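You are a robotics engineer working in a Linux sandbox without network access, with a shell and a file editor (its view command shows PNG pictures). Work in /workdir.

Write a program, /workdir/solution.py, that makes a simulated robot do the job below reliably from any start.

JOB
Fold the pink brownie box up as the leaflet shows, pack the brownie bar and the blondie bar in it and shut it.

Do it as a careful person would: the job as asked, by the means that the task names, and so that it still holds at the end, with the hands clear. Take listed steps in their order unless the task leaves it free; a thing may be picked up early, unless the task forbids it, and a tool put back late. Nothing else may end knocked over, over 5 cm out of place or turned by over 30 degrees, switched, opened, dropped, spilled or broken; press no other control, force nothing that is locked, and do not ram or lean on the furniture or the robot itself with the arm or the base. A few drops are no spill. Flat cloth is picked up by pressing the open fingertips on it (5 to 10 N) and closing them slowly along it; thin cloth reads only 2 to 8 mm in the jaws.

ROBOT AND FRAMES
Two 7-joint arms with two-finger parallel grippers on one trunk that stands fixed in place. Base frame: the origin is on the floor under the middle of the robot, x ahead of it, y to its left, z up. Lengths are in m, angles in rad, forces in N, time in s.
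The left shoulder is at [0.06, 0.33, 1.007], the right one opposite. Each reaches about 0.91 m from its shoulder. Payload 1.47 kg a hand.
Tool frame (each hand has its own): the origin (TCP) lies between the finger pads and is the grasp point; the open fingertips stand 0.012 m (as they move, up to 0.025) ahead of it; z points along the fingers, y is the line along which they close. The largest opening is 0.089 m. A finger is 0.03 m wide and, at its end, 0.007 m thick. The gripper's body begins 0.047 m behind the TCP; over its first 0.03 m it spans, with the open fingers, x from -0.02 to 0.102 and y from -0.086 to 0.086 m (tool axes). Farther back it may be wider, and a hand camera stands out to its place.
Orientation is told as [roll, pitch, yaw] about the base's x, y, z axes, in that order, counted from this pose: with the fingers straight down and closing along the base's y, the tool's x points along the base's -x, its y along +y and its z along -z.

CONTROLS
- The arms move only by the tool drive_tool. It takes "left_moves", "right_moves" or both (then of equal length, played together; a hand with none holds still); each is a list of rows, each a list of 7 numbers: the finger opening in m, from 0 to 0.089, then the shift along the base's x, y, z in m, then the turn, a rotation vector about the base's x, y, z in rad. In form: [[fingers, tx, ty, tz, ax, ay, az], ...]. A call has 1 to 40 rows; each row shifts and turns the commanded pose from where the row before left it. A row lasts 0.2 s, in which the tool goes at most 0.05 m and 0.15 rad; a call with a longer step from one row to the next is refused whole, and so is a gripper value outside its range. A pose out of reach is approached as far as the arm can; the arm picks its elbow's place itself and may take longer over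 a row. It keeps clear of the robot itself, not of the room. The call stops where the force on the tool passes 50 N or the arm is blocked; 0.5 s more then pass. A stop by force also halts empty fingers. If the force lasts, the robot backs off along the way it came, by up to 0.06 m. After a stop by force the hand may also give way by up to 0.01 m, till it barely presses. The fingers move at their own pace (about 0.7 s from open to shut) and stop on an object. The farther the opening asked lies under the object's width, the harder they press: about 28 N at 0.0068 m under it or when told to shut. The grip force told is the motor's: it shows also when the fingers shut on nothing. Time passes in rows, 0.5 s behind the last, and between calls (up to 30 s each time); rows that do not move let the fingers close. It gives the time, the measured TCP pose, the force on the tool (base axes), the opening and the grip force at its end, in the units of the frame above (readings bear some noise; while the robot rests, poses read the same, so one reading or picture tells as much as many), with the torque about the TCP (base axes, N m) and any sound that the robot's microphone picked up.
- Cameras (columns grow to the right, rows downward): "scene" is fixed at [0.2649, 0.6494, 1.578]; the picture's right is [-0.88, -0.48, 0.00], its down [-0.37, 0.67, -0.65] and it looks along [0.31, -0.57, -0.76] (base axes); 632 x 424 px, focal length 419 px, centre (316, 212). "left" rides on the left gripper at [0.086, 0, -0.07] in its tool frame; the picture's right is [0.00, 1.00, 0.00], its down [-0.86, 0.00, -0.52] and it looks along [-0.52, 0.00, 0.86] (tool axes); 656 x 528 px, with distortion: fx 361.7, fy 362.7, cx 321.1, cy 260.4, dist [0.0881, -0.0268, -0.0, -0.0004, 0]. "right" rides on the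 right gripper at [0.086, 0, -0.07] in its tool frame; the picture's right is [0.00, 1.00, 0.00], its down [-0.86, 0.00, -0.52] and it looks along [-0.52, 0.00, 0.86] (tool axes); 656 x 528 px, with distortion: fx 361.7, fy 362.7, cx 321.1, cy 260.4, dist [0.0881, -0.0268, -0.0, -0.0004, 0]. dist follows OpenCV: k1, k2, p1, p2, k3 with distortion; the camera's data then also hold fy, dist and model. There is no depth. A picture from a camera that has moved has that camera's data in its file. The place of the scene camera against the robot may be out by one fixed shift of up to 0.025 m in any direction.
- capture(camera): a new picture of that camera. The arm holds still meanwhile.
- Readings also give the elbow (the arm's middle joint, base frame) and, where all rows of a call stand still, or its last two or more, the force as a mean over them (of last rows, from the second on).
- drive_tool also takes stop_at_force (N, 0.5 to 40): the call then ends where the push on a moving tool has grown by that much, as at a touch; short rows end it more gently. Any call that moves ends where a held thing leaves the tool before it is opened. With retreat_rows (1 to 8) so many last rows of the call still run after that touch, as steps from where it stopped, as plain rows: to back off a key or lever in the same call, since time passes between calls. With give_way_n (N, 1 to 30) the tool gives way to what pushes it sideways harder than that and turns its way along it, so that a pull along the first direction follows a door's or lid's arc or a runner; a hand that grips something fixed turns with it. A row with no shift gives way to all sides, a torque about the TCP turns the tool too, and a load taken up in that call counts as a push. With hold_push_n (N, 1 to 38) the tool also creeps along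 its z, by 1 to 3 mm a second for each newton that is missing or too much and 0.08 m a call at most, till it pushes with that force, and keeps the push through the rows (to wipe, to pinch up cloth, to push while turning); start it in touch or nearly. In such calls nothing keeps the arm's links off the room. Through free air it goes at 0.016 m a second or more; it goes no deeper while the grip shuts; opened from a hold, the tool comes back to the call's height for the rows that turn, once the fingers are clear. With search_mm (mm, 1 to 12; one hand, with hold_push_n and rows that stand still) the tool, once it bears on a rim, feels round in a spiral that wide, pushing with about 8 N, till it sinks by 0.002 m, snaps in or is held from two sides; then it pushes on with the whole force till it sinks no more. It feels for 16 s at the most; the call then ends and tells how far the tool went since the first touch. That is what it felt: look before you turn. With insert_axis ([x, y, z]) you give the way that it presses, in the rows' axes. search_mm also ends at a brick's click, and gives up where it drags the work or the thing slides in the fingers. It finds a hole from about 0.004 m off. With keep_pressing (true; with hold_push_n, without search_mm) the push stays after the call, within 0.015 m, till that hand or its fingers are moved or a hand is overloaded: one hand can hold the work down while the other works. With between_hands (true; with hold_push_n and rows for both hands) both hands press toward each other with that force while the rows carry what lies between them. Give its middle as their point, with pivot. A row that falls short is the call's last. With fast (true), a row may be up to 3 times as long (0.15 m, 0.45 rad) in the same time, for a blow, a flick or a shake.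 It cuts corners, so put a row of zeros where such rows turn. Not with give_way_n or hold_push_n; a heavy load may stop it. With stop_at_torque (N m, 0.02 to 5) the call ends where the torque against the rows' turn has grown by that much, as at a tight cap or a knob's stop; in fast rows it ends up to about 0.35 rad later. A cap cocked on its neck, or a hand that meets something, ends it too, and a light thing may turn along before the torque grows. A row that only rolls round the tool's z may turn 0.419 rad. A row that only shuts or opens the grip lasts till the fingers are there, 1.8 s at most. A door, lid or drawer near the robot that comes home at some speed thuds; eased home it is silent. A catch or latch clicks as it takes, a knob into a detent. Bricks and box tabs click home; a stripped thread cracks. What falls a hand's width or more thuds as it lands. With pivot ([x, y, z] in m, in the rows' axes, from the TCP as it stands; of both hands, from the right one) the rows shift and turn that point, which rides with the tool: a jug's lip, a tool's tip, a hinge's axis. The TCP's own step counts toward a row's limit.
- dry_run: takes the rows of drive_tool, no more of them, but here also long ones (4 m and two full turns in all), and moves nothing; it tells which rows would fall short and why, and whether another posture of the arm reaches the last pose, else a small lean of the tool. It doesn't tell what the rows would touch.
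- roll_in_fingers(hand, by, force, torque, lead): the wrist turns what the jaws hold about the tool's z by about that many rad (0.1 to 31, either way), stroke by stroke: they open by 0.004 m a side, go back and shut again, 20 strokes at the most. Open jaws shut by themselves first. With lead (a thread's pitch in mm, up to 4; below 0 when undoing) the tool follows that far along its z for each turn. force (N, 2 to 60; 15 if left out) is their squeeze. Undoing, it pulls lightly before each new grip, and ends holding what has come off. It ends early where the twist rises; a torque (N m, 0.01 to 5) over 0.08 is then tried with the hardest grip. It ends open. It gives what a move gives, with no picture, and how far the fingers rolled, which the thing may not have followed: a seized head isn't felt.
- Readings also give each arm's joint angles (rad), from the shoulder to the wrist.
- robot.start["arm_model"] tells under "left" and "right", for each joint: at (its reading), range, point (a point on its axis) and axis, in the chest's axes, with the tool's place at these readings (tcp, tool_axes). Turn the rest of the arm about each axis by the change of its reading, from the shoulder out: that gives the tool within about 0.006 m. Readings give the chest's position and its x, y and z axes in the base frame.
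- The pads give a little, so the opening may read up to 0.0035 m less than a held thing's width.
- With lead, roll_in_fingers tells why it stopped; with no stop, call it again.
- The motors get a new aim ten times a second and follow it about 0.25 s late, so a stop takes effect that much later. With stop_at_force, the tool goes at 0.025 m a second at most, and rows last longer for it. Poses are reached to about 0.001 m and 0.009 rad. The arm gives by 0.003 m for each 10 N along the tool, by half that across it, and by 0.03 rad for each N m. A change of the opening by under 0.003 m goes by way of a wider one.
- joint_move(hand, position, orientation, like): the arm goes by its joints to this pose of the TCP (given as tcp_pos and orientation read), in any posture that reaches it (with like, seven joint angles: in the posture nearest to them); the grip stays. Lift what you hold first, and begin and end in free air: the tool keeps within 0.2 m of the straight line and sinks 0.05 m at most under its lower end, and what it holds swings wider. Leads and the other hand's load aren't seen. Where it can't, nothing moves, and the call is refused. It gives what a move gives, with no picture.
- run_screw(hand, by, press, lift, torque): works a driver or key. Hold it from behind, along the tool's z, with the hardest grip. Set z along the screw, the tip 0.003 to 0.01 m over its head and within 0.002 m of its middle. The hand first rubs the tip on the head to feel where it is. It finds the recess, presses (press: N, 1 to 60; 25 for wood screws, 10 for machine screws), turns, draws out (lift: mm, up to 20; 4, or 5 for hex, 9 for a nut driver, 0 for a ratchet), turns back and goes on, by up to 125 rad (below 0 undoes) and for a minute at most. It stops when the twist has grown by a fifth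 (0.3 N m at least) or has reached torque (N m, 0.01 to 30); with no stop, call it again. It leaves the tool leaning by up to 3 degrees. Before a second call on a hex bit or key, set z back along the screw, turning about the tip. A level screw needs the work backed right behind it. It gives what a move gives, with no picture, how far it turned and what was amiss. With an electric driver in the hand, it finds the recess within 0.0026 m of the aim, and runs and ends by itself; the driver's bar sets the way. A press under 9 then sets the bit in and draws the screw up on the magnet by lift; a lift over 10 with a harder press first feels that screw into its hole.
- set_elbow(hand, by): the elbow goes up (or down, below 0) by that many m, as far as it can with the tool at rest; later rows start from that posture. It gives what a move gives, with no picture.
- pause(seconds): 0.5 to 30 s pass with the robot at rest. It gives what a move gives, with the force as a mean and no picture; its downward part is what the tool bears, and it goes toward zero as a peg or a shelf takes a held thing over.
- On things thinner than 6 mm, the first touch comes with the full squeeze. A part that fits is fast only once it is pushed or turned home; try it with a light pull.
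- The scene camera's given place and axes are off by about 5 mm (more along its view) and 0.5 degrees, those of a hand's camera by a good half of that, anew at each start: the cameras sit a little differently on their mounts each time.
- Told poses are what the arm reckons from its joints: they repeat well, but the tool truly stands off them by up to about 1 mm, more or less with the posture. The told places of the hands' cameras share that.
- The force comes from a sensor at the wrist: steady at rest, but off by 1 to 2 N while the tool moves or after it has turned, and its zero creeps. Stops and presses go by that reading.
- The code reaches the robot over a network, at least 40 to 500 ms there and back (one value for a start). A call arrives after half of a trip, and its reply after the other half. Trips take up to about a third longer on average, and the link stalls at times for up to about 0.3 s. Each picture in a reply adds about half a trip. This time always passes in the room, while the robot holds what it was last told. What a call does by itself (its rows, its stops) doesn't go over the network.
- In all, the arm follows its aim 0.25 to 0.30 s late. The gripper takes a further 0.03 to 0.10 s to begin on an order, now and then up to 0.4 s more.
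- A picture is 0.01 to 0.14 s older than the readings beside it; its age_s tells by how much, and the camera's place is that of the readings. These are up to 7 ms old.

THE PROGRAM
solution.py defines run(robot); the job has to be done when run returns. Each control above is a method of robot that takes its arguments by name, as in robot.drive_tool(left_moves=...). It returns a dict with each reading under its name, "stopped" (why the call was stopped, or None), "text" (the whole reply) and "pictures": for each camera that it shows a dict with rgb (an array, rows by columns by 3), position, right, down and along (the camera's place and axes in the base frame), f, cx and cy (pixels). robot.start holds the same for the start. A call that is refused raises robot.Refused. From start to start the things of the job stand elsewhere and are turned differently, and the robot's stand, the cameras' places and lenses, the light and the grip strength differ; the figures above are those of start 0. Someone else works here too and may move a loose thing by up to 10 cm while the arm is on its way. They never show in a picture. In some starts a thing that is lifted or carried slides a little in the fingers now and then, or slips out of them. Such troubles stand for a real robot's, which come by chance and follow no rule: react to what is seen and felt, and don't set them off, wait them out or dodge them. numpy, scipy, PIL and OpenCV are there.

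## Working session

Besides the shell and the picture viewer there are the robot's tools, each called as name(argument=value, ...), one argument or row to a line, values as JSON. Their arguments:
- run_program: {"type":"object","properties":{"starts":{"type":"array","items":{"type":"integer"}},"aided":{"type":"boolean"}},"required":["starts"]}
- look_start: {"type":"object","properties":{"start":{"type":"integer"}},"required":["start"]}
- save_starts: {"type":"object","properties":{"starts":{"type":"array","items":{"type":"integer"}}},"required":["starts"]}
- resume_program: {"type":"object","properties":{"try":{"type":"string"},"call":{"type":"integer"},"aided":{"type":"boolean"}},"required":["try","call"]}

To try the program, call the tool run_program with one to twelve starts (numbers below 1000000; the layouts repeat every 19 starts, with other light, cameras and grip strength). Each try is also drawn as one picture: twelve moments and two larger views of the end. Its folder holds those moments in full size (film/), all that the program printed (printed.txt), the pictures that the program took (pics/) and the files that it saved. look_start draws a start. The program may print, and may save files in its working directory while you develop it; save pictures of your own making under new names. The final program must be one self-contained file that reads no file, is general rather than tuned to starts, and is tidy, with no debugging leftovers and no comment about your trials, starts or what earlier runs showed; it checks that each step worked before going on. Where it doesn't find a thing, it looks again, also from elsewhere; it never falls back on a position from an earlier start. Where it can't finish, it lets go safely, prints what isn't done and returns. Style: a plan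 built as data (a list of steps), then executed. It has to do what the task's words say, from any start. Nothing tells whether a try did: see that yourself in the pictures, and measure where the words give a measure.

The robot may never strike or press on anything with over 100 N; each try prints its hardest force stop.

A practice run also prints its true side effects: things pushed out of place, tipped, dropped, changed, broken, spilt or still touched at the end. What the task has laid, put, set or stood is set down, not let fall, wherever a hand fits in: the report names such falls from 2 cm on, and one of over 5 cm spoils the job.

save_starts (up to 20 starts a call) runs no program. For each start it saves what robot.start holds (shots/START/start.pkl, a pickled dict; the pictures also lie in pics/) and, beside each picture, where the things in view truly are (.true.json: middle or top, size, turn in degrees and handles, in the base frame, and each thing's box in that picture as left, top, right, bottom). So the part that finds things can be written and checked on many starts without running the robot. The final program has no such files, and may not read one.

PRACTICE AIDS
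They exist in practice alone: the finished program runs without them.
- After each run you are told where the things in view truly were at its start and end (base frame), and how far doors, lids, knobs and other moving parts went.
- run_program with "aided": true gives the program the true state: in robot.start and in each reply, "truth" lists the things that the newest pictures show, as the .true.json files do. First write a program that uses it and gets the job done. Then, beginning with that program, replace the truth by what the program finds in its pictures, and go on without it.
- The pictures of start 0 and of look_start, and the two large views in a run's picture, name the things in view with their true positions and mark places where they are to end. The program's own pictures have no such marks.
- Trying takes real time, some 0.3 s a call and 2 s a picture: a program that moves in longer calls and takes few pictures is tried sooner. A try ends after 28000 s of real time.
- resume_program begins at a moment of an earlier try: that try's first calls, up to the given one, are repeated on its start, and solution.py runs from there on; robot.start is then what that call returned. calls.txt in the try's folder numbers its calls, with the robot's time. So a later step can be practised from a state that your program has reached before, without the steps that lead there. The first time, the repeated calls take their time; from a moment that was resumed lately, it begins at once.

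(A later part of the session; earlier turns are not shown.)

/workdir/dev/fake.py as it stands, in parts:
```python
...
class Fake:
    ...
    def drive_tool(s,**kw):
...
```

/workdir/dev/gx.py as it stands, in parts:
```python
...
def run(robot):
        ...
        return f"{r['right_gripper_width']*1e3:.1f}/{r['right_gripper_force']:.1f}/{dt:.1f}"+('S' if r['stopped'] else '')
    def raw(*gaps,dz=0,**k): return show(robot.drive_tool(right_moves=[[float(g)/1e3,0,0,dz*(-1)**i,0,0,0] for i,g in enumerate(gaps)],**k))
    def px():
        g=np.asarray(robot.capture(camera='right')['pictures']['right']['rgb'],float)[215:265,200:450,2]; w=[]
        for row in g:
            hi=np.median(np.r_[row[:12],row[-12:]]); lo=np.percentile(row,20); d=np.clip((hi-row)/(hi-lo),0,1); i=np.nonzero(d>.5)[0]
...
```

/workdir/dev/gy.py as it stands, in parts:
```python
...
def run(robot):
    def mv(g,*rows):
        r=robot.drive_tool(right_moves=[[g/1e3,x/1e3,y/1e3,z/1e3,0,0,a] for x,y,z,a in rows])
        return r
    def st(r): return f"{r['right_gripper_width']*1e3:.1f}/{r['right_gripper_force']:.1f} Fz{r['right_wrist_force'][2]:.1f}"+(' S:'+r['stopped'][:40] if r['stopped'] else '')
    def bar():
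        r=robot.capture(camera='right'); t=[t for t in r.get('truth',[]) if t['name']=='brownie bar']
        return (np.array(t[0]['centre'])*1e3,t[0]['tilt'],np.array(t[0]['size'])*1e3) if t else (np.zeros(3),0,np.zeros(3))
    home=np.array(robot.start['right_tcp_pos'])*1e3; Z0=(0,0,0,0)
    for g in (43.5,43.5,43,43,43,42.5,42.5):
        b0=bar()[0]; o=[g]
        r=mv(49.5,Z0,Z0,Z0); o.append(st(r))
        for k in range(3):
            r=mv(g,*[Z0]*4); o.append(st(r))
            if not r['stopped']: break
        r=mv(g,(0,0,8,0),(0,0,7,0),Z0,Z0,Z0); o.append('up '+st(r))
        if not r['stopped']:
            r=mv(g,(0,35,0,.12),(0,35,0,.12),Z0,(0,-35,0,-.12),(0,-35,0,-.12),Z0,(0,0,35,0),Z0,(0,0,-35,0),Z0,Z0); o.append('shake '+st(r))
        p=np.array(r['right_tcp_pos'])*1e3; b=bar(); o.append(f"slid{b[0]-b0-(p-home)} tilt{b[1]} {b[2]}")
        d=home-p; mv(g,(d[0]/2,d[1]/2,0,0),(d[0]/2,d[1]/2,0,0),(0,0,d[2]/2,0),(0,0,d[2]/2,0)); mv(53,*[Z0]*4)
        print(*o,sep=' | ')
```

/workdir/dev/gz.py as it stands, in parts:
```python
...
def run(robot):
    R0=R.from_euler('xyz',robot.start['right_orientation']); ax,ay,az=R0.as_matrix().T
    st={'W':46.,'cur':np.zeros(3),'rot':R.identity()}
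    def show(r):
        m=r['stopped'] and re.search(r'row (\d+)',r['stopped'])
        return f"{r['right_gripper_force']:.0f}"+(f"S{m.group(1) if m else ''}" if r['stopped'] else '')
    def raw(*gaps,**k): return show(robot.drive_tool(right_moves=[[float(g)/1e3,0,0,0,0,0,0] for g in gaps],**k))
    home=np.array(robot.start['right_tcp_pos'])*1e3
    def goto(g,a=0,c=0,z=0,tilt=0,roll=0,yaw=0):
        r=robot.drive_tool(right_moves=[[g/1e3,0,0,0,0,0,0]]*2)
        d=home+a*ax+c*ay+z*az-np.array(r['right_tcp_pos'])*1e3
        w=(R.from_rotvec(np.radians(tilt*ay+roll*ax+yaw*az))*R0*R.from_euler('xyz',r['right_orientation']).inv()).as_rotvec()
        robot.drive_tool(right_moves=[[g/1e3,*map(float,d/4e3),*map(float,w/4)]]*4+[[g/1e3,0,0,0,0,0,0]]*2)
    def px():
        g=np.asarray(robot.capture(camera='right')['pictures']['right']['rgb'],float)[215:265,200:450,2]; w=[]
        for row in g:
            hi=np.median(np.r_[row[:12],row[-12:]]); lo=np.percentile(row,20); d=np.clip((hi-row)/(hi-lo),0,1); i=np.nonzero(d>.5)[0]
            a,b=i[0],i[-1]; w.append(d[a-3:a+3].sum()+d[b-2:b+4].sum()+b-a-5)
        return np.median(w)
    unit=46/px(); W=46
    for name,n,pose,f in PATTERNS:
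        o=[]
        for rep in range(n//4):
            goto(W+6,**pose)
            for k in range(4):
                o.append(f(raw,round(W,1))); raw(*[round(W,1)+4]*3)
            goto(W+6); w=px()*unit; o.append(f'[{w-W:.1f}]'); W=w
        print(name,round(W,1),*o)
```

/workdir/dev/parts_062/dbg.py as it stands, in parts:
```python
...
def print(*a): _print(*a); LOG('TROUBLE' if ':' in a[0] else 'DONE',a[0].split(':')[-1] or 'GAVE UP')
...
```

resume_program(
  try="062_start59",
  call=213,
)

```text
start 59: the program ran to its end; ended at 948 s after 337 calls; force stops 0; side effects: bake brownie broken; picture: runs/071_start59/film.png
truly, at the start (base frame, m): pink brownie box middle [0.529, 0.132, 0.785], turned -9.0 degrees; brownie bar middle [0.595, -0.222, 0.8], turned -74.0 degrees; pink brownie box inside top [0.529, 0.134, 0.787], turned -9.0 degrees; blondie bar middle [0.681, -0.198, 0.8], turned -74.0 degrees; pink brownie box left front ear middle [0.414, 0.041, 0.785], turned to -0.0 degrees (shut 90.0, open 0.0); pink brownie box left side middle [0.429, 0.147, 0.785], turned to -0.0 degrees (shut 90.0, open 0.0); pink brownie box front wall middle [0.513, 0.028, 0.785], turned to -0.0 degrees (shut 90.0, open 0.0); pink brownie box wall top middle [0.509, 0.001, 0.785], turned to -0.0 degrees (shut 90.0, open 0.0); pink brownie box left back ear middle [0.445, 0.251, 0.785], turned to 0.0 degrees (shut 90.0, open 0.0); pink brownie box inner wall middle [0.505, -0.026, 0.785], turned to 0.0 degrees (shut 90.0, open 0.0); pink brownie box back wall middle [0.545, 0.237, 0.785], turned to -0.0 degrees (shut 90.0, open 0.0); pink brownie box right front ear middle [0.612, 0.011, 0.785], turned to -0.0 degrees (shut 90.0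, open 0.0); pink brownie box right side middle [0.629, 0.117, 0.785], turned to -0.0 degrees (shut 90.0, open 0.0); pink brownie box left lid wing middle [0.471, 0.353, 0.785], turned to 0.0 degrees (shut 90.0, open 0.0); pink brownie box right back ear middle [0.644, 0.221, 0.785], turned to 0.0 degrees (shut 90.0, open 0.0)
truly, at the end (base frame, m): pink brownie box middle [0.492, 0.103, 0.785], turned -2.0 degrees; brownie bar middle [0.595, -0.222, 0.8], turned -74.0 degrees; pink brownie box inside top [0.492, 0.104, 0.787], turned -2.0 degrees; blondie bar middle [0.681, -0.198, 0.8], turned -74.0 degrees; serving slab middle [0.638, -0.21, 0.787], turned -74.0 degrees; pink brownie box lid flap middle [0.498, 0.309, 0.943], turned to 90.5 degrees (shut 90.0, open 0.0); pink brownie box lid middle [0.497, 0.272, 0.873], turned to 6.5 degrees (shut 90.0, open 0.0); pink brownie box right lid wing middle [0.582, 0.262, 0.884], turned to 44.1 degrees (shut 90.0, open 0.0); pink brownie box left lid wing middle [0.413, 0.266, 0.885], turned to 50.9 degrees (shut 90.0, open 0.0); pink brownie box right front ear middle [0.537, 0.023, 0.81], turned to 89.6 degrees (shut 90.0, open 0.0); pink brownie box front wall middle [0.489, 0.021, 0.809], turned to 89.4 degrees (shut 90.0, open 0.0); pink brownie box wall top middle [0.489, 0.024, 0.833], turned to 88.2 degrees (shut 90.0, open 0.0); pink brownie box back wall middle [0.495, 0.202, 0.801], turned to 41.2 degrees (shut 90.0, open 0.0); pink brownie box inner wall middle [0.49, 0.028, 0.81], turned to 91.0 degrees (shut 90.0, open 0.0); pink brownie box right back ear middle [0.544, 0.178, 0.809], turned to 92.8 degrees (shut 90.0, open 0.0); pink brownie box left front ear middle [0.442, 0.026, 0.81], turned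 to 89.6 degrees (shut 90.0, open 0.0)
truly, parts that move: pink brownie box left front ear turns from 90 (shut) to 0 (open) degrees: -0 at the start, -0 to 89.6 on the way, 89.6 at the end; pink brownie box left side turns from 90 (shut) to 0 (open) degrees: -0 at the start, -0 to -0 on the way, -0 at the end; pink brownie box front wall turns from 90 (shut) to 0 (open) degrees: -0 at the start, -0 to 89.4 on the way, 89.4 at the end; pink brownie box wall top turns from 90 (shut) to 0 (open) degrees: -0 at the start, -0 to 88.2 on the way, 88.2 at the end; pink brownie box left back ear turns from 90 (shut) to 0 (open) degrees: 0 at the start, 0 to 0 on the way, 0 at the end; pink brownie box inner wall turns from 90 (shut) to 0 (open) degrees: 0 at the start, 0 to 91 on the way, 91 at the end; pink brownie box back wall turns from 90 (shut) to 0 (open) degrees: -0 at the start, -0 to 41.2 on the way, 41.2 at the end; pink brownie box right front ear turns from 90 (shut) to 0 (open) degrees: -0 at the start, -0 to 89.6 on the way, 89.6 at the end
from.5 42.5 1S5 1S6 1 1 [-1.9] 2 1S4 1S5 2 [-1.5]
from8 40.2 2 1S4 2 2 [-1.6] 0S4 2 2 2 [-0.8]
from12 39.0 3 2 2 3 [-0.4] 2S5 3 2 2 [-0.7]
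from24 37.8 4 2 3 1S4 [-0.7] 3 2 3 3 [-0.6]
give 36.9 3 2S4 2 4 [-0.6] 3 3 2S5 3 [-0.3]
force 35.7 3 1S5 1 2 [-1.3] 5 3 2 2 [0.1]
fast 33.7 5S5 3 2 3 [-1.0] 2S5 2 3S6 2 [-0.9]
from2 32.3 2S4 2 2 3 [-0.3] 4 2S5 7S5 2S5 [-1.2]
```

```bash
cd /workdir/dev; python3 - <<'EOF'
s=open('gz.py').read()
s=s.replace("def raw(*gaps,**k): return show(robot.drive_tool(right_moves=[[float(g)/1e3,0,0,0,0,0,0] for g in gaps],**k))",
"def raw(*gaps,dz=0,**k):\n        t=st.get('t',0); r=robot.drive_tool(right_moves=[[float(g)/1e3,0,0,dz/1e3,0,0,0] for g in gaps],**k) if gaps else robot.pause(seconds=.5); st['t']=r['t']\n        if r['stopped'] and 'said' not in st: st['said']=1; print(r['stopped'])\n        return f\"{r['right_gripper_width']*1e3-st['W']:.1f}/{show(r)}/{r['t']-t:.1f}\"")
s=s.replace("W=w\n","W=w; st['W']=w\n")
open('gz.py','w').write(s)
EOF
cat gz.py - > ../solution.py <<'EOF'
def a(raw,W): return raw(W-7)+'>'+raw()
def b(raw,W):
    s=raw(W-7,dz=1)+'>'+raw(); raw(W-7,dz=-1); return s
PATTERNS=[('move1',12,{},b),('one',12,{},a)]
EOF
```

```text
(no output)
```

resume_program(
  try="062_start59",
  call=213,
)

```text
start 59: the program ran to its end; ended at 573 s after 115 calls; force stops 0; side effects: bake brownie broken; picture: runs/072_start59/film.png
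truly, at the start (base frame, m): pink brownie box middle [0.529, 0.132, 0.785], turned -9.0 degrees; brownie bar middle [0.595, -0.222, 0.8], turned -74.0 degrees; pink brownie box inside top [0.529, 0.134, 0.787], turned -9.0 degrees; blondie bar middle [0.681, -0.198, 0.8], turned -74.0 degrees; pink brownie box left front ear middle [0.414, 0.041, 0.785], turned to -0.0 degrees (shut 90.0, open 0.0); pink brownie box left side middle [0.429, 0.147, 0.785], turned to -0.0 degrees (shut 90.0, open 0.0); pink brownie box front wall middle [0.513, 0.028, 0.785], turned to -0.0 degrees (shut 90.0, open 0.0); pink brownie box wall top middle [0.509, 0.001, 0.785], turned to -0.0 degrees (shut 90.0, open 0.0); pink brownie box left back ear middle [0.445, 0.251, 0.785], turned to 0.0 degrees (shut 90.0, open 0.0); pink brownie box inner wall middle [0.505, -0.026, 0.785], turned to 0.0 degrees (shut 90.0, open 0.0); pink brownie box back wall middle [0.545, 0.237, 0.785], turned to -0.0 degrees (shut 90.0, open 0.0); pink brownie box right front ear middle [0.612, 0.011, 0.785], turned to -0.0 degrees (shut 90.0, open 0.0); pink brownie box right side middle [0.629, 0.117, 0.785], turned to -0.0 degrees (shut 90.0, open 0.0); pink brownie box left lid wing middle [0.471, 0.353, 0.785], turned to 0.0 degrees (shut 90.0, open 0.0); pink brownie box right back ear middle [0.644, 0.221, 0.785], turned to 0.0 degrees (shut 90.0, open 0.0)
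truly, at the end (base frame, m): pink brownie box middle [0.492, 0.103, 0.785], turned -2.0 degrees; brownie bar middle [0.595, -0.223, 0.8], turned -74.0 degrees; pink brownie box inside top [0.492, 0.104, 0.787], turned -2.0 degrees; blondie bar middle [0.681, -0.198, 0.8], turned -74.0 degrees; serving slab middle [0.638, -0.21, 0.787], turned -74.0 degrees; pink brownie box lid flap middle [0.498, 0.309, 0.943], turned to 90.5 degrees (shut 90.0, open 0.0); pink brownie box lid middle [0.497, 0.272, 0.873], turned to 6.5 degrees (shut 90.0, open 0.0); pink brownie box right lid wing middle [0.582, 0.262, 0.884], turned to 44.1 degrees (shut 90.0, open 0.0); pink brownie box left lid wing middle [0.413, 0.266, 0.885], turned to 50.9 degrees (shut 90.0, open 0.0); pink brownie box right front ear middle [0.537, 0.023, 0.81], turned to 89.6 degrees (shut 90.0, open 0.0); pink brownie box front wall middle [0.489, 0.021, 0.809], turned to 89.4 degrees (shut 90.0, open 0.0); pink brownie box wall top middle [0.489, 0.024, 0.833], turned to 88.2 degrees (shut 90.0, open 0.0); pink brownie box inner wall middle [0.49, 0.028, 0.81], turned to 91.0 degrees (shut 90.0, open 0.0); pink brownie box back wall middle [0.495, 0.202, 0.801], turned to 41.2 degrees (shut 90.0, open 0.0); pink brownie box right back ear middle [0.544, 0.178, 0.809], turned to 92.8 degrees (shut 90.0, open 0.0); pink brownie box left front ear middle [0.442, 0.026, 0.81], turned to 89.6 degrees (shut 90.0, open 0.0)
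truly, parts that move: pink brownie box left front ear turns from 90 (shut) to 0 (open) degrees: -0 at the start, -0 to 89.6 on the way, 89.6 at the end; pink brownie box left side turns from 90 (shut) to 0 (open) degrees: -0 at the start, -0 to -0 on the way, -0 at the end; pink brownie box front wall turns from 90 (shut) to 0 (open) degrees: -0 at the start, -0 to 89.4 on the way, 89.4 at the end; pink brownie box wall top turns from 90 (shut) to 0 (open) degrees: -0 at the start, -0 to 88.2 on the way, 88.2 at the end; pink brownie box left back ear turns from 90 (shut) to 0 (open) degrees: 0 at the start, 0 to 0 on the way, 0 at the end; pink brownie box inner wall turns from 90 (shut) to 0 (open) degrees: 0 at the start, 0 to 91 on the way, 91 at the end; pink brownie box back wall turns from 90 (shut) to 0 (open) degrees: -0 at the start, -0 to 41.2 on the way, 41.2 at the end; pink brownie box right front ear turns from 90 (shut) to 0 (open) degrees: -0 at the start, -0 to 89.6 on the way, 89.6 at the end
stopped in row 1 (right hand): the held thing left the tool; the commanded pose is now the measured one
move1 39.4 -5.8/3/430.9>-5.8/4/1.1 -3.5/0/1.5>-6.2/1/1.1 -6.6/2/1.0>-6.6/2/1.1 -7.4/2/1.4>-7.4/2/1.1 [-3.6] -7.7/6/8.1>-7.7/6/1.1 -7.3/5/1.5>-7.3/5/1.1 -6.1/3/0.9>-6.1/3/1.1 -7.3/5/1.4>-7.3/6/1.1 [0.0] -6.1/3/8.4>-6.1/4/1.1 -3.8/0/1.5>-6.9/2/1.1 -7.3/3/0.8>-7.3/2/1.2 -6.9/2/1.5>-6.9/2/1.2 [-3.0]
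one 31.6 -6.3/3S1/8.5>-6.3/2/1.1 -6.6/3/1.1>-6.6/2/1.1 -3.5/0S1/2.1>-6.6/2/1.1 -6.6/2S1/1.8>-6.6/1/1.1 [-3.3] -5.7/4/7.9>-5.7/4/1.2 -6.1/3S1/2.0>-6.1/2/1.1 -6.1/3/1.1>-6.1/3/1.2 -6.5/3/1.3>-6.1/3/1.1 [-1.9] -8.8/21/8.7>-6.1/2/1.1 -6.1/3/1.1>-6.1/2/1.2 -6.1/3/1.1>-6.1/3/1.1 -6.1/2/1.1>-6.5/3/1.1 [-2.6]
```

```bash
cd /workdir/dev; cat gz.py - > ../solution.py <<'EOF'
def b(n):
    def f(raw,W):
        s=raw(*[W-9.5]*n,*[W-6]*(7-n),dz=.4); raw(*[W+4]*3); raw(W+4,dz=-2.8); return s[:-4]
    return f
PATTERNS=[('back1',20,{},b(1)),('back2',20,{},b(2))]
EOF
```

```text
(no output)
```

resume_program(
  try="062_start59",
  call=213,
)

```text
start 59: the program ran to its end; ended at 746 s after 211 calls; force stops 0; side effects: bake brownie broken; picture: runs/073_start59/film.png
truly, at the start (base frame, m): pink brownie box middle [0.529, 0.132, 0.785], turned -9.0 degrees; brownie bar middle [0.595, -0.222, 0.8], turned -74.0 degrees; pink brownie box inside top [0.529, 0.134, 0.787], turned -9.0 degrees; blondie bar middle [0.681, -0.198, 0.8], turned -74.0 degrees; pink brownie box left front ear middle [0.414, 0.041, 0.785], turned to -0.0 degrees (shut 90.0, open 0.0); pink brownie box left side middle [0.429, 0.147, 0.785], turned to -0.0 degrees (shut 90.0, open 0.0); pink brownie box front wall middle [0.513, 0.028, 0.785], turned to -0.0 degrees (shut 90.0, open 0.0); pink brownie box wall top middle [0.509, 0.001, 0.785], turned to -0.0 degrees (shut 90.0, open 0.0); pink brownie box left back ear middle [0.445, 0.251, 0.785], turned to 0.0 degrees (shut 90.0, open 0.0); pink brownie box inner wall middle [0.505, -0.026, 0.785], turned to 0.0 degrees (shut 90.0, open 0.0); pink brownie box back wall middle [0.545, 0.237, 0.785], turned to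 -0.0 degrees (shut 90.0, open 0.0); pink brownie box right front ear middle [0.612, 0.011, 0.785], turned to -0.0 degrees (shut 90.0, open 0.0); pink brownie box right side middle [0.629, 0.117, 0.785], turned to -0.0 degrees (shut 90.0, open 0.0); pink brownie box left lid wing middle [0.471, 0.353, 0.785], turned to 0.0 degrees (shut 90.0, open 0.0); pink brownie box right back ear middle [0.644, 0.221, 0.785], turned to 0.0 degrees (shut 90.0, open 0.0)
truly, at the end (base frame, m): pink brownie box middle [0.492, 0.103, 0.785], turned -2.0 degrees; brownie bar middle [0.595, -0.222, 0.8], turned -75.0 degrees; pink brownie box inside top [0.492, 0.104, 0.787], turned -2.0 degrees; blondie bar middle [0.681, -0.198, 0.8], turned -74.0 degrees; serving slab middle [0.638, -0.21, 0.787], turned -74.0 degrees; pink brownie box lid flap middle [0.498, 0.309, 0.943], turned to 90.5 degrees (shut 90.0, open 0.0); pink brownie box lid middle [0.497, 0.272, 0.873], turned to 6.5 degrees (shut 90.0, open 0.0); pink brownie box right lid wing middle [0.582, 0.262, 0.884], turned to 44.1 degrees (shut 90.0, open 0.0); pink brownie box left lid wing middle [0.413, 0.266, 0.885], turned to 50.9 degrees (shut 90.0, open 0.0); pink brownie box right front ear middle [0.537, 0.023, 0.81], turned to 89.6 degrees (shut 90.0, open 0.0); pink brownie box front wall middle [0.489, 0.021, 0.809], turned to 89.4 degrees (shut 90.0, open 0.0); pink brownie box wall top middle [0.489, 0.024, 0.833], turned to 88.2 degrees (shut 90.0, open 0.0); pink brownie box back wall middle [0.495, 0.202, 0.801], turned to 41.2 degrees (shut 90.0, open 0.0); pink brownie box inner wall middle [0.49, 0.028, 0.81], turned to 91.0 degrees (shut 90.0, open 0.0); pink brownie box right back ear middle [0.544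, 0.178, 0.809], turned to 92.8 degrees (shut 90.0, open 0.0); pink brownie box left front ear middle [0.442, 0.026, 0.81], turned to 89.6 degrees (shut 90.0, open 0.0)
truly, parts that move: pink brownie box left front ear turns from 90 (shut) to 0 (open) degrees: -0 at the start, -0 to 89.6 on the way, 89.6 at the end; pink brownie box left side turns from 90 (shut) to 0 (open) degrees: -0 at the start, -0 to -0 on the way, -0 at the end; pink brownie box front wall turns from 90 (shut) to 0 (open) degrees: -0 at the start, -0 to 89.4 on the way, 89.4 at the end; pink brownie box wall top turns from 90 (shut) to 0 (open) degrees: -0 at the start, -0 to 88.2 on the way, 88.2 at the end; pink brownie box left back ear turns from 90 (shut) to 0 (open) degrees: 0 at the start, 0 to 0 on the way, 0 at the end; pink brownie box inner wall turns from 90 (shut) to 0 (open) degrees: 0 at the start, 0 to 91 on the way, 91 at the end; pink brownie box back wall turns from 90 (shut) to 0 (open) degrees: -0 at the start, -0 to 41.2 on the way, 41.2 at the end; pink brownie box right front ear turns from 90 (shut) to 0 (open) degrees: -0 at the start, -0 to 89.6 on the way, 89.6 at the end
back1 36.2 -7.8/4/4 -7.8/5 -8.2/5 -7.4/4 [-0.2] -5.6/0/ -4.1/1 -6.0/1 -5.6/1 [-3.1] -5.7/2 -5.7/2 -6.1/3 -5.4/2 [-0.7] -7.4/6 -6.6/4 -5.4/2 -5.8/1 [-3.4] -4.0/9 -5.6/2 -6.3/3 -5.6/1 [-2.5]
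back2 29.1 -5.8/5/ -5.4/2 -5.8/1 -5.8/2 [-3.0] -5.1/3 -5.5/4 8.9/0 -5.1/2 [-1.6] -6.2/22 -4.7/6 -5.1/3 -5.1/3 [-1.0] -5.2/6 -4.9/3 -4.1/4 -4.9/3 [-1.0] -4.6/4 -7.8/0 -5.4/4 -5.0/6 [-0.6]
```

```bash
cd /workdir/dev; sed -e 's/for g in (43.5,43.5,43,43,43,42.5,42.5):/for g in [40]*9:/' -e 's/r=mv(49.5,Z0,Z0,Z0); o.append(st(r))/r=mv(48,Z0,Z0,Z0)/' -e 's/for k in range(3):/for k in range(1):/' -e 's/r=mv(g,\*\[Z0\]\*4)/r=mv(g,*[Z0]*7)/' -e 's/ {b\[2\]}//' -e "s/r\['stopped'\]\[:40\]/''/" gy.py > ../solution.py
```

```text
(no output)
```

resume_program(
  try="062_start59",
  call=213,
  aided=true,
)

```text
start 59: the program ran to its end; ended at 531 s after 70 calls; force stops 0; side effects: bake brownie broken; picture: runs/074_start59/film.png
truly, at the start (base frame, m): pink brownie box middle [0.529, 0.132, 0.785], turned -9.0 degrees; brownie bar middle [0.595, -0.222, 0.8], turned -74.0 degrees; pink brownie box inside top [0.529, 0.134, 0.787], turned -9.0 degrees; blondie bar middle [0.681, -0.198, 0.8], turned -74.0 degrees; pink brownie box left front ear middle [0.414, 0.041, 0.785], turned to -0.0 degrees (shut 90.0, open 0.0); pink brownie box left side middle [0.429, 0.147, 0.785], turned to -0.0 degrees (shut 90.0, open 0.0); pink brownie box front wall middle [0.513, 0.028, 0.785], turned to -0.0 degrees (shut 90.0, open 0.0); pink brownie box wall top middle [0.509, 0.001, 0.785], turned to -0.0 degrees (shut 90.0, open 0.0); pink brownie box left back ear middle [0.445, 0.251, 0.785], turned to 0.0 degrees (shut 90.0, open 0.0); pink brownie box inner wall middle [0.505, -0.026, 0.785], turned to 0.0 degrees (shut 90.0, open 0.0); pink brownie box back wall middle [0.545, 0.237, 0.785], turned to -0.0 degrees (shut 90.0, open 0.0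); pink brownie box right front ear middle [0.612, 0.011, 0.785], turned to -0.0 degrees (shut 90.0, open 0.0); pink brownie box right side middle [0.629, 0.117, 0.785], turned to -0.0 degrees (shut 90.0, open 0.0); pink brownie box left lid wing middle [0.471, 0.353, 0.785], turned to 0.0 degrees (shut 90.0, open 0.0); pink brownie box right back ear middle [0.644, 0.221, 0.785], turned to 0.0 degrees (shut 90.0, open 0.0)
truly, at the end (base frame, m): pink brownie box middle [0.492, 0.103, 0.785], turned -2.0 degrees; brownie bar middle [0.595, -0.223, 0.798], turned -74.0 degrees; pink brownie box inside top [0.492, 0.104, 0.787], turned -2.0 degrees; blondie bar middle [0.681, -0.198, 0.8], turned -74.0 degrees; serving slab middle [0.638, -0.21, 0.787], turned -74.0 degrees; pink brownie box lid flap middle [0.498, 0.309, 0.943], turned to 90.5 degrees (shut 90.0, open 0.0); pink brownie box lid middle [0.497, 0.272, 0.873], turned to 6.5 degrees (shut 90.0, open 0.0); pink brownie box right lid wing middle [0.582, 0.262, 0.884], turned to 44.1 degrees (shut 90.0, open 0.0); pink brownie box left lid wing middle [0.413, 0.266, 0.885], turned to 50.9 degrees (shut 90.0, open 0.0); pink brownie box right front ear middle [0.537, 0.023, 0.81], turned to 89.6 degrees (shut 90.0, open 0.0); pink brownie box front wall middle [0.489, 0.021, 0.809], turned to 89.4 degrees (shut 90.0, open 0.0); pink brownie box wall top middle [0.489, 0.024, 0.833], turned to 88.2 degrees (shut 90.0, open 0.0); pink brownie box inner wall middle [0.49, 0.028, 0.81], turned to 91.0 degrees (shut 90.0, open 0.0); pink brownie box back wall middle [0.495, 0.202, 0.801], turned to 41.2 degrees (shut 90.0, open 0.0); pink brownie box right back ear middle [0.544, 0.178, 0.809], turned to 92.8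 degrees (shut 90.0, open 0.0); pink brownie box left front ear middle [0.442, 0.026, 0.81], turned to 89.6 degrees (shut 90.0, open 0.0)
truly, parts that move: pink brownie box left front ear turns from 90 (shut) to 0 (open) degrees: -0 at the start, -0 to 89.6 on the way, 89.6 at the end; pink brownie box left side turns from 90 (shut) to 0 (open) degrees: -0 at the start, -0 to -0 on the way, -0 at the end; pink brownie box front wall turns from 90 (shut) to 0 (open) degrees: -0 at the start, -0 to 89.4 on the way, 89.4 at the end; pink brownie box wall top turns from 90 (shut) to 0 (open) degrees: -0 at the start, -0 to 88.2 on the way, 88.2 at the end; pink brownie box left back ear turns from 90 (shut) to 0 (open) degrees: 0 at the start, 0 to 0 on the way, 0 at the end; pink brownie box inner wall turns from 90 (shut) to 0 (open) degrees: 0 at the start, 0 to 91 on the way, 91 at the end; pink brownie box back wall turns from 90 (shut) to 0 (open) degrees: -0 at the start, -0 to 41.2 on the way, 41.2 at the end; pink brownie box right front ear turns from 90 (shut) to 0 (open) degrees: -0 at the start, -0 to 89.6 on the way, 89.6 at the end
40 | 40.6/1.5 Fz-0.3 S: | up 40.6/1.0 Fz-1.5 | shake 40.6/0.5 Fz-1.4 | slid[  0.   -1.1 -12.6] tilt2
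40 | 40.6/0.4 Fz1.1 | up 40.2/0.1 Fz-0.4 | shake 40.2/0.0 Fz-0.7 | slid[  0.5   0.  -15. ] tilt0
40 | 40.6/0.1 Fz1.0 | up 40.6/0.1 Fz-1.0 | shake 40.6/0.1 Fz-0.8 | slid[ -0.3   0.2 -14. ] tilt0
40 | 40.2/0.8 Fz0.1 | up 40.2/1.4 Fz-1.2 S: | slid[-1.8 -0.7 -5.9] tilt0
40 | 40.6/1.3 Fz0.1 S: | up 40.2/0.5 Fz-1.7 | shake 39.8/0.2 Fz-0.9 | slid[  0.9  -1.  -15.6] tilt0
40 | 39.8/1.7 Fz0.4 | up 39.8/1.2 Fz-1.3 S: | slid[-0.9 -0.6 -6.2] tilt0
40 | 39.8/1.2 Fz-0.1 | up 39.8/1.4 Fz-2.2 | shake 39.8/1.4 Fz-1.5 | slid[-0.3  0.   0. ] tilt0
40 | 40.2/0.9 Fz0.1 | up 40.2/1.2 Fz-1.6 | shake 40.2/0.8 Fz-1.5 | slid[-0.5  0.7 -0.2] tilt0
40 | 39.4/1.3 Fz0.1 | up 39.4/1.0 Fz-1.6 | shake 39.4/0.9 Fz-1.8 | slid[-0.2  0.6 -0.5] tilt0
```

```bash
cd /workdir/dev; python3 - <<'EOF'
s=open('gz.py').read()
i=s.index("    for name,n,pose,f in PATTERNS:")
s=s[:i]+'''    O={p[0]:'' for p in PATTERNS}; Ws=[]
    for rep in range(REPS):
        for name,pose,d,depth in PATTERNS:
            for sg in (1,-1):
                goto(W+max(d,8)+4,**{k:v*(sg if k in('roll','tilt') else (sg+1)/2 if k in('c','yaw') else 1) for k,v in pose.items()}); raw(W+d)
                O[name]+='S' if 'S' in raw(*[round(W-depth,1)]*7) else '.'; raw(W+10)
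        goto(W+6); W=px()*unit; Ws.append(round(W,1))
    print(Ws); [print(k,v) for k,v in O.items()]
'''
open('gw.py','w').write(s)
EOF
cat gw.py - > ../solution.py <<'EOF'
REPS=10
PATTERNS=[('base',{},3.5,4.5),('wide',{},24,4.5),('roll',dict(roll=6,z=2),6,4.5),('side',dict(c=4),10,4.5),('yaw',dict(yaw=8),10,4.5)]
EOF
```

```text
(no output)
```

resume_program(
  try="062_start59",
  call=213,
)

```text
start 59: the program ran to its end; ended at 1229 s after 531 calls; force stops 0; side effects: bake brownie broken; picture: runs/075_start59/film.png
truly, at the start (base frame, m): pink brownie box middle [0.529, 0.132, 0.785], turned -9.0 degrees; brownie bar middle [0.595, -0.222, 0.8], turned -74.0 degrees; pink brownie box inside top [0.529, 0.134, 0.787], turned -9.0 degrees; blondie bar middle [0.681, -0.198, 0.8], turned -74.0 degrees; pink brownie box left front ear middle [0.414, 0.041, 0.785], turned to -0.0 degrees (shut 90.0, open 0.0); pink brownie box left side middle [0.429, 0.147, 0.785], turned to -0.0 degrees (shut 90.0, open 0.0); pink brownie box front wall middle [0.513, 0.028, 0.785], turned to -0.0 degrees (shut 90.0, open 0.0); pink brownie box wall top middle [0.509, 0.001, 0.785], turned to -0.0 degrees (shut 90.0, open 0.0); pink brownie box left back ear middle [0.445, 0.251, 0.785], turned to 0.0 degrees (shut 90.0, open 0.0); pink brownie box inner wall middle [0.505, -0.026, 0.785], turned to 0.0 degrees (shut 90.0, open 0.0); pink brownie box back wall middle [0.545, 0.237, 0.785], turned to -0.0 degrees (shut 90.0, open 0.0); pink brownie box right front ear middle [0.612, 0.011, 0.785], turned to -0.0 degrees (shut 90.0, open 0.0); pink brownie box right side middle [0.629, 0.117, 0.785], turned to -0.0 degrees (shut 90.0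, open 0.0); pink brownie box left lid wing middle [0.471, 0.353, 0.785], turned to 0.0 degrees (shut 90.0, open 0.0); pink brownie box right back ear middle [0.644, 0.221, 0.785], turned to 0.0 degrees (shut 90.0, open 0.0)
truly, at the end (base frame, m): pink brownie box middle [0.492, 0.103, 0.785], turned -2.0 degrees; brownie bar middle [0.597, -0.227, 0.8], turned -74.0 degrees; pink brownie box inside top [0.492, 0.104, 0.787], turned -2.0 degrees; blondie bar middle [0.681, -0.198, 0.8], turned -74.0 degrees; serving slab middle [0.638, -0.21, 0.787], turned -74.0 degrees; pink brownie box lid flap middle [0.498, 0.309, 0.943], turned to 90.5 degrees (shut 90.0, open 0.0); pink brownie box lid middle [0.497, 0.272, 0.873], turned to 6.5 degrees (shut 90.0, open 0.0); pink brownie box right lid wing middle [0.582, 0.262, 0.884], turned to 44.1 degrees (shut 90.0, open 0.0); pink brownie box left lid wing middle [0.413, 0.266, 0.885], turned to 50.9 degrees (shut 90.0, open 0.0); pink brownie box right front ear middle [0.537, 0.023, 0.81], turned to 89.6 degrees (shut 90.0, open 0.0); pink brownie box front wall middle [0.489, 0.021, 0.809], turned to 89.4 degrees (shut 90.0, open 0.0); pink brownie box wall top middle [0.489, 0.024, 0.833], turned to 88.2 degrees (shut 90.0, open 0.0); pink brownie box back wall middle [0.495, 0.202, 0.801], turned to 41.2 degrees (shut 90.0, open 0.0); pink brownie box inner wall middle [0.49, 0.028, 0.81], turned to 91.0 degrees (shut 90.0, open 0.0); pink brownie box right back ear middle [0.544, 0.178, 0.809], turned to 92.8 degrees (shut 90.0, open 0.0); pink brownie box left front ear middle [0.442, 0.026, 0.81], turned to 89.6 degrees (shut 90.0, open 0.0)
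truly, parts that move: pink brownie box left front ear turns from 90 (shut) to 0 (open) degrees: -0 at the start, -0 to 89.6 on the way, 89.6 at the end; pink brownie box left side turns from 90 (shut) to 0 (open) degrees: -0 at the start, -0 to -0 on the way, -0 at the end; pink brownie box front wall turns from 90 (shut) to 0 (open) degrees: -0 at the start, -0 to 89.4 on the way, 89.4 at the end; pink brownie box wall top turns from 90 (shut) to 0 (open) degrees: -0 at the start, -0 to 88.2 on the way, 88.2 at the end; pink brownie box left back ear turns from 90 (shut) to 0 (open) degrees: 0 at the start, 0 to 0 on the way, 0 at the end; pink brownie box inner wall turns from 90 (shut) to 0 (open) degrees: 0 at the start, 0 to 91 on the way, 91 at the end; pink brownie box back wall turns from 90 (shut) to 0 (open) degrees: -0 at the start, -0 to 41.2 on the way, 41.2 at the end; pink brownie box right front ear turns from 90 (shut) to 0 (open) degrees: -0 at the start, -0 to 89.6 on the way, 89.6 at the end
stopped in row 4 (right hand): the held thing left the tool; the commanded pose is now the measured one
[np.float64(45.0), np.float64(43.2), np.float64(41.0), np.float64(41.3), np.float64(40.0), np.float64(38.1), np.float64(38.1), np.float64(36.6), np.float64(36.2), np.float64(35.3)]
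base S..SS...S.SS....S...
wide ....S...............
roll .....S.........S....
side .....S...S....S...S.
yaw ........S...........
```

```bash
cd /workdir/dev; python3 - <<'EOF'
s=open('gz.py').read()
i=s.index("    for name,n,pose,f in PATTERNS:")
s=s[:i]+'''    for k in range(14):
        raw(52); raw(48); o=raw(*[G]*7); print(o)
        if 'S' in o: break
    print(raw(),raw(),raw())
    def mv(*rows):
        r=robot.drive_tool(right_moves=[[G/1e3,x/1e3,y/1e3,z/1e3,0,0,a] for x,y,z,a in rows]); return f"{r['right_gripper_width']*1e3:.1f}/{r['right_gripper_force']:.1f} Fz{r['right_wrist_force'][2]:.1f} {r['stopped']}"
    def bar(): return [(t['centre'],t['tilt']) for t in robot.capture(camera='right')['truth'] if t['name']=='brownie bar']
    Z0=(0,0,0,0); print(bar(),mv((0,0,14,0),(0,0,0,0),Z0,Z0),bar())
    for k in range(2): print(mv((0,35,0,.12),(0,35,0,.12),Z0,(0,-35,0,-.12),(0,-35,0,-.12),Z0,Z0),bar())
    raw(60); goto(52); print(px()*unit); robot.pause(seconds=20); print(px()*unit)
'''
open('gv.py','w').write(s)
EOF
(cat gv.py; echo G=39.5) > ../solution.py
```

```text
(no output)
```

resume_program(
  try="062_start59",
  call=213,
  aided=true,
)

```text
start 59: the program ran to its end; ended at 464 s after 20 calls; force stops 0; side effects: bake brownie broken; picture: runs/076_start59/film.png
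truly, at the start (base frame, m): pink brownie box middle [0.529, 0.132, 0.785], turned -9.0 degrees; brownie bar middle [0.595, -0.222, 0.8], turned -74.0 degrees; pink brownie box inside top [0.529, 0.134, 0.787], turned -9.0 degrees; blondie bar middle [0.681, -0.198, 0.8], turned -74.0 degrees; pink brownie box left front ear middle [0.414, 0.041, 0.785], turned to -0.0 degrees (shut 90.0, open 0.0); pink brownie box left side middle [0.429, 0.147, 0.785], turned to -0.0 degrees (shut 90.0, open 0.0); pink brownie box front wall middle [0.513, 0.028, 0.785], turned to -0.0 degrees (shut 90.0, open 0.0); pink brownie box wall top middle [0.509, 0.001, 0.785], turned to -0.0 degrees (shut 90.0, open 0.0); pink brownie box left back ear middle [0.445, 0.251, 0.785], turned to 0.0 degrees (shut 90.0, open 0.0); pink brownie box inner wall middle [0.505, -0.026, 0.785], turned to 0.0 degrees (shut 90.0, open 0.0); pink brownie box back wall middle [0.545, 0.237, 0.785], turned to -0.0 degrees (shut 90.0, open 0.0); pink brownie box right front ear middle [0.612, 0.011, 0.785], turned to -0.0 degrees (shut 90.0, open 0.0); pink brownie box right side middle [0.629, 0.117, 0.785], turned to -0.0 degrees (shut 90.0, open 0.0); pink brownie box left lid wing middle [0.471, 0.353, 0.785], turned to 0.0 degrees (shut 90.0, open 0.0); pink brownie box right back ear middle [0.644, 0.221, 0.785], turned to 0.0 degrees (shut 90.0, open 0.0)
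truly, at the end (base frame, m): pink brownie box middle [0.492, 0.103, 0.785], turned -2.0 degrees; brownie bar middle [0.595, -0.222, 0.8], turned -74.0 degrees; pink brownie box inside top [0.492, 0.104, 0.787], turned -2.0 degrees; blondie bar middle [0.681, -0.198, 0.8], turned -74.0 degrees; serving slab middle [0.638, -0.21, 0.787], turned -74.0 degrees; pink brownie box lid flap middle [0.498, 0.309, 0.943], turned to 90.5 degrees (shut 90.0, open 0.0); pink brownie box lid middle [0.497, 0.272, 0.873], turned to 6.5 degrees (shut 90.0, open 0.0); pink brownie box right lid wing middle [0.582, 0.262, 0.884], turned to 44.1 degrees (shut 90.0, open 0.0); pink brownie box left lid wing middle [0.413, 0.266, 0.885], turned to 50.9 degrees (shut 90.0, open 0.0); pink brownie box right front ear middle [0.537, 0.023, 0.81], turned to 89.6 degrees (shut 90.0, open 0.0); pink brownie box front wall middle [0.489, 0.021, 0.809], turned to 89.4 degrees (shut 90.0, open 0.0); pink brownie box wall top middle [0.489, 0.024, 0.833], turned to 88.2 degrees (shut 90.0, open 0.0); pink brownie box inner wall middle [0.49, 0.028, 0.81], turned to 91.0 degrees (shut 90.0, open 0.0); pink brownie box back wall middle [0.495, 0.202, 0.801], turned to 41.2 degrees (shut 90.0, open 0.0); pink brownie box right back ear middle [0.544, 0.178, 0.809], turned to 92.8 degrees (shut 90.0, open 0.0); pink brownie box left front ear middle [0.442, 0.026, 0.81], turned to 89.6 degrees (shut 90.0, open 0.0)
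truly, parts that move: pink brownie box left front ear turns from 90 (shut) to 0 (open) degrees: -0 at the start, -0 to 89.6 on the way, 89.6 at the end; pink brownie box left side turns from 90 (shut) to 0 (open) degrees: -0 at the start, -0 to -0 on the way, -0 at the end; pink brownie box front wall turns from 90 (shut) to 0 (open) degrees: -0 at the start, -0 to 89.4 on the way, 89.4 at the end; pink brownie box wall top turns from 90 (shut) to 0 (open) degrees: -0 at the start, -0 to 88.2 on the way, 88.2 at the end; pink brownie box left back ear turns from 90 (shut) to 0 (open) degrees: 0 at the start, 0 to 0 on the way, 0 at the end; pink brownie box inner wall turns from 90 (shut) to 0 (open) degrees: 0 at the start, 0 to 91 on the way, 91 at the end; pink brownie box back wall turns from 90 (shut) to 0 (open) degrees: -0 at the start, -0 to 41.2 on the way, 41.2 at the end; pink brownie box right front ear turns from 90 (shut) to 0 (open) degrees: -0 at the start, -0 to 89.6 on the way, 89.6 at the end
stopped in row 4 (right hand): the held thing left the tool; the commanded pose is now the measured one
-5.4/2S4/1.9
-5.4/2/1.1 -5.4/1/1.1 -5.4/2/1.1
[([0.595, -0.222, 0.8], 0)] 40.2/0.5 Fz-1.9 None [([0.595, -0.222, 0.813], 0)]
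40.2/0.7 Fz-1.5 None [([0.595, -0.222, 0.812], 1)]
40.2/1.5 Fz-1.4 None [([0.595, -0.222, 0.812], 1)]
42.29363027916601
42.368247081023476
```

```bash
cd /workdir/dev; (sed "s/if 'S' in o: break/st['n']=st.get('n',0)+('S' in o)\n        if st['n']==2: break/" gv.py; echo G=41.5) > ../solution.py
```

```text
(no output)
```

resume_program(
  try="062_start59",
  call=213,
  aided=true,
)

```text
start 59: the program ran to its end; ended at 526 s after 59 calls; force stops 0; side effects: none; picture: runs/077_start59/film.png
truly, at the start (base frame, m): pink brownie box middle [0.529, 0.132, 0.785], turned -9.0 degrees; brownie bar middle [0.595, -0.222, 0.8], turned -74.0 degrees; pink brownie box inside top [0.529, 0.134, 0.787], turned -9.0 degrees; blondie bar middle [0.681, -0.198, 0.8], turned -74.0 degrees; pink brownie box left front ear middle [0.414, 0.041, 0.785], turned to -0.0 degrees (shut 90.0, open 0.0); pink brownie box left side middle [0.429, 0.147, 0.785], turned to -0.0 degrees (shut 90.0, open 0.0); pink brownie box front wall middle [0.513, 0.028, 0.785], turned to -0.0 degrees (shut 90.0, open 0.0); pink brownie box wall top middle [0.509, 0.001, 0.785], turned to -0.0 degrees (shut 90.0, open 0.0); pink brownie box left back ear middle [0.445, 0.251, 0.785], turned to 0.0 degrees (shut 90.0, open 0.0); pink brownie box inner wall middle [0.505, -0.026, 0.785], turned to 0.0 degrees (shut 90.0, open 0.0); pink brownie box back wall middle [0.545, 0.237, 0.785], turned to -0.0 degrees (shut 90.0, open 0.0); pink brownie box right front ear middle [0.612, 0.011, 0.785], turned to -0.0 degrees (shut 90.0, open 0.0); pink brownie box right side middle [0.629, 0.117, 0.785], turned to -0.0 degrees (shut 90.0, open 0.0); pink brownie box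 left lid wing middle [0.471, 0.353, 0.785], turned to 0.0 degrees (shut 90.0, open 0.0); pink brownie box right back ear middle [0.644, 0.221, 0.785], turned to 0.0 degrees (shut 90.0, open 0.0)
truly, at the end (base frame, m): pink brownie box middle [0.492, 0.103, 0.785], turned -2.0 degrees; brownie bar middle [0.595, -0.223, 0.8], turned -74.0 degrees; pink brownie box inside top [0.492, 0.104, 0.787], turned -2.0 degrees; blondie bar middle [0.681, -0.198, 0.8], turned -74.0 degrees; serving slab middle [0.638, -0.21, 0.787], turned -74.0 degrees; pink brownie box lid flap middle [0.498, 0.309, 0.943], turned to 90.5 degrees (shut 90.0, open 0.0); pink brownie box lid middle [0.497, 0.272, 0.873], turned to 6.5 degrees (shut 90.0, open 0.0); pink brownie box right lid wing middle [0.582, 0.262, 0.884], turned to 44.1 degrees (shut 90.0, open 0.0); pink brownie box left lid wing middle [0.413, 0.266, 0.885], turned to 50.9 degrees (shut 90.0, open 0.0); pink brownie box right front ear middle [0.537, 0.023, 0.81], turned to 89.6 degrees (shut 90.0, open 0.0); pink brownie box front wall middle [0.489, 0.021, 0.809], turned to 89.4 degrees (shut 90.0, open 0.0); pink brownie box wall top middle [0.489, 0.024, 0.833], turned to 88.2 degrees (shut 90.0, open 0.0); pink brownie box back wall middle [0.495, 0.202, 0.801], turned to 41.2 degrees (shut 90.0, open 0.0); pink brownie box inner wall middle [0.49, 0.028, 0.81], turned to 91.0 degrees (shut 90.0, open 0.0); pink brownie box right back ear middle [0.544, 0.178, 0.809], turned to 92.8 degrees (shut 90.0, open 0.0); pink brownie box left front ear middle [0.442, 0.026, 0.81], turned to 89.6 degrees (shut 90.0, open 0.0)
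truly, parts that move: pink brownie box left front ear turns from 90 (shut) to 0 (open) degrees: -0 at the start, -0 to 89.6 on the way, 89.6 at the end; pink brownie box left side turns from 90 (shut) to 0 (open) degrees: -0 at the start, -0 to -0 on the way, -0 at the end; pink brownie box front wall turns from 90 (shut) to 0 (open) degrees: -0 at the start, -0 to 89.4 on the way, 89.4 at the end; pink brownie box wall top turns from 90 (shut) to 0 (open) degrees: -0 at the start, -0 to 88.2 on the way, 88.2 at the end; pink brownie box left back ear turns from 90 (shut) to 0 (open) degrees: 0 at the start, 0 to 0 on the way, 0 at the end; pink brownie box inner wall turns from 90 (shut) to 0 (open) degrees: 0 at the start, 0 to 91 on the way, 91 at the end; pink brownie box back wall turns from 90 (shut) to 0 (open) degrees: -0 at the start, -0 to 41.2 on the way, 41.2 at the end; pink brownie box right front ear turns from 90 (shut) to 0 (open) degrees: -0 at the start, -0 to 89.6 on the way, 89.6 at the end
-5.8/4/2.4
-3.9/2/3.3
-4.7/2/2.5
-4.3/2/2.5
stopped in row 4 (right hand): the held thing left the tool; the commanded pose is now the measured one
-3.9/2S4/1.8
-4.7/1/2.5
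-4.7/1/2.3
-4.3/0/2.2
-5.0/2/2.5
-5.0/1/2.5
-4.7/1/2.3
-5.0/1/2.3
-5.0/1/2.7
-5.4/2/2.1
-5.4/2/1.1 -5.4/1/1.1 -5.4/1/1.1
[([0.595, -0.222, 0.8], 0)] 40.6/1.3 Fz-1.8 None [([0.595, -0.223, 0.813], 0)]
40.6/1.4 Fz-1.5 None [([0.595, -0.223, 0.813], 0)]
40.6/1.2 Fz-2.0 None [([0.595, -0.223, 0.813], 0)]
44.267060220909286
44.22131865143099
```

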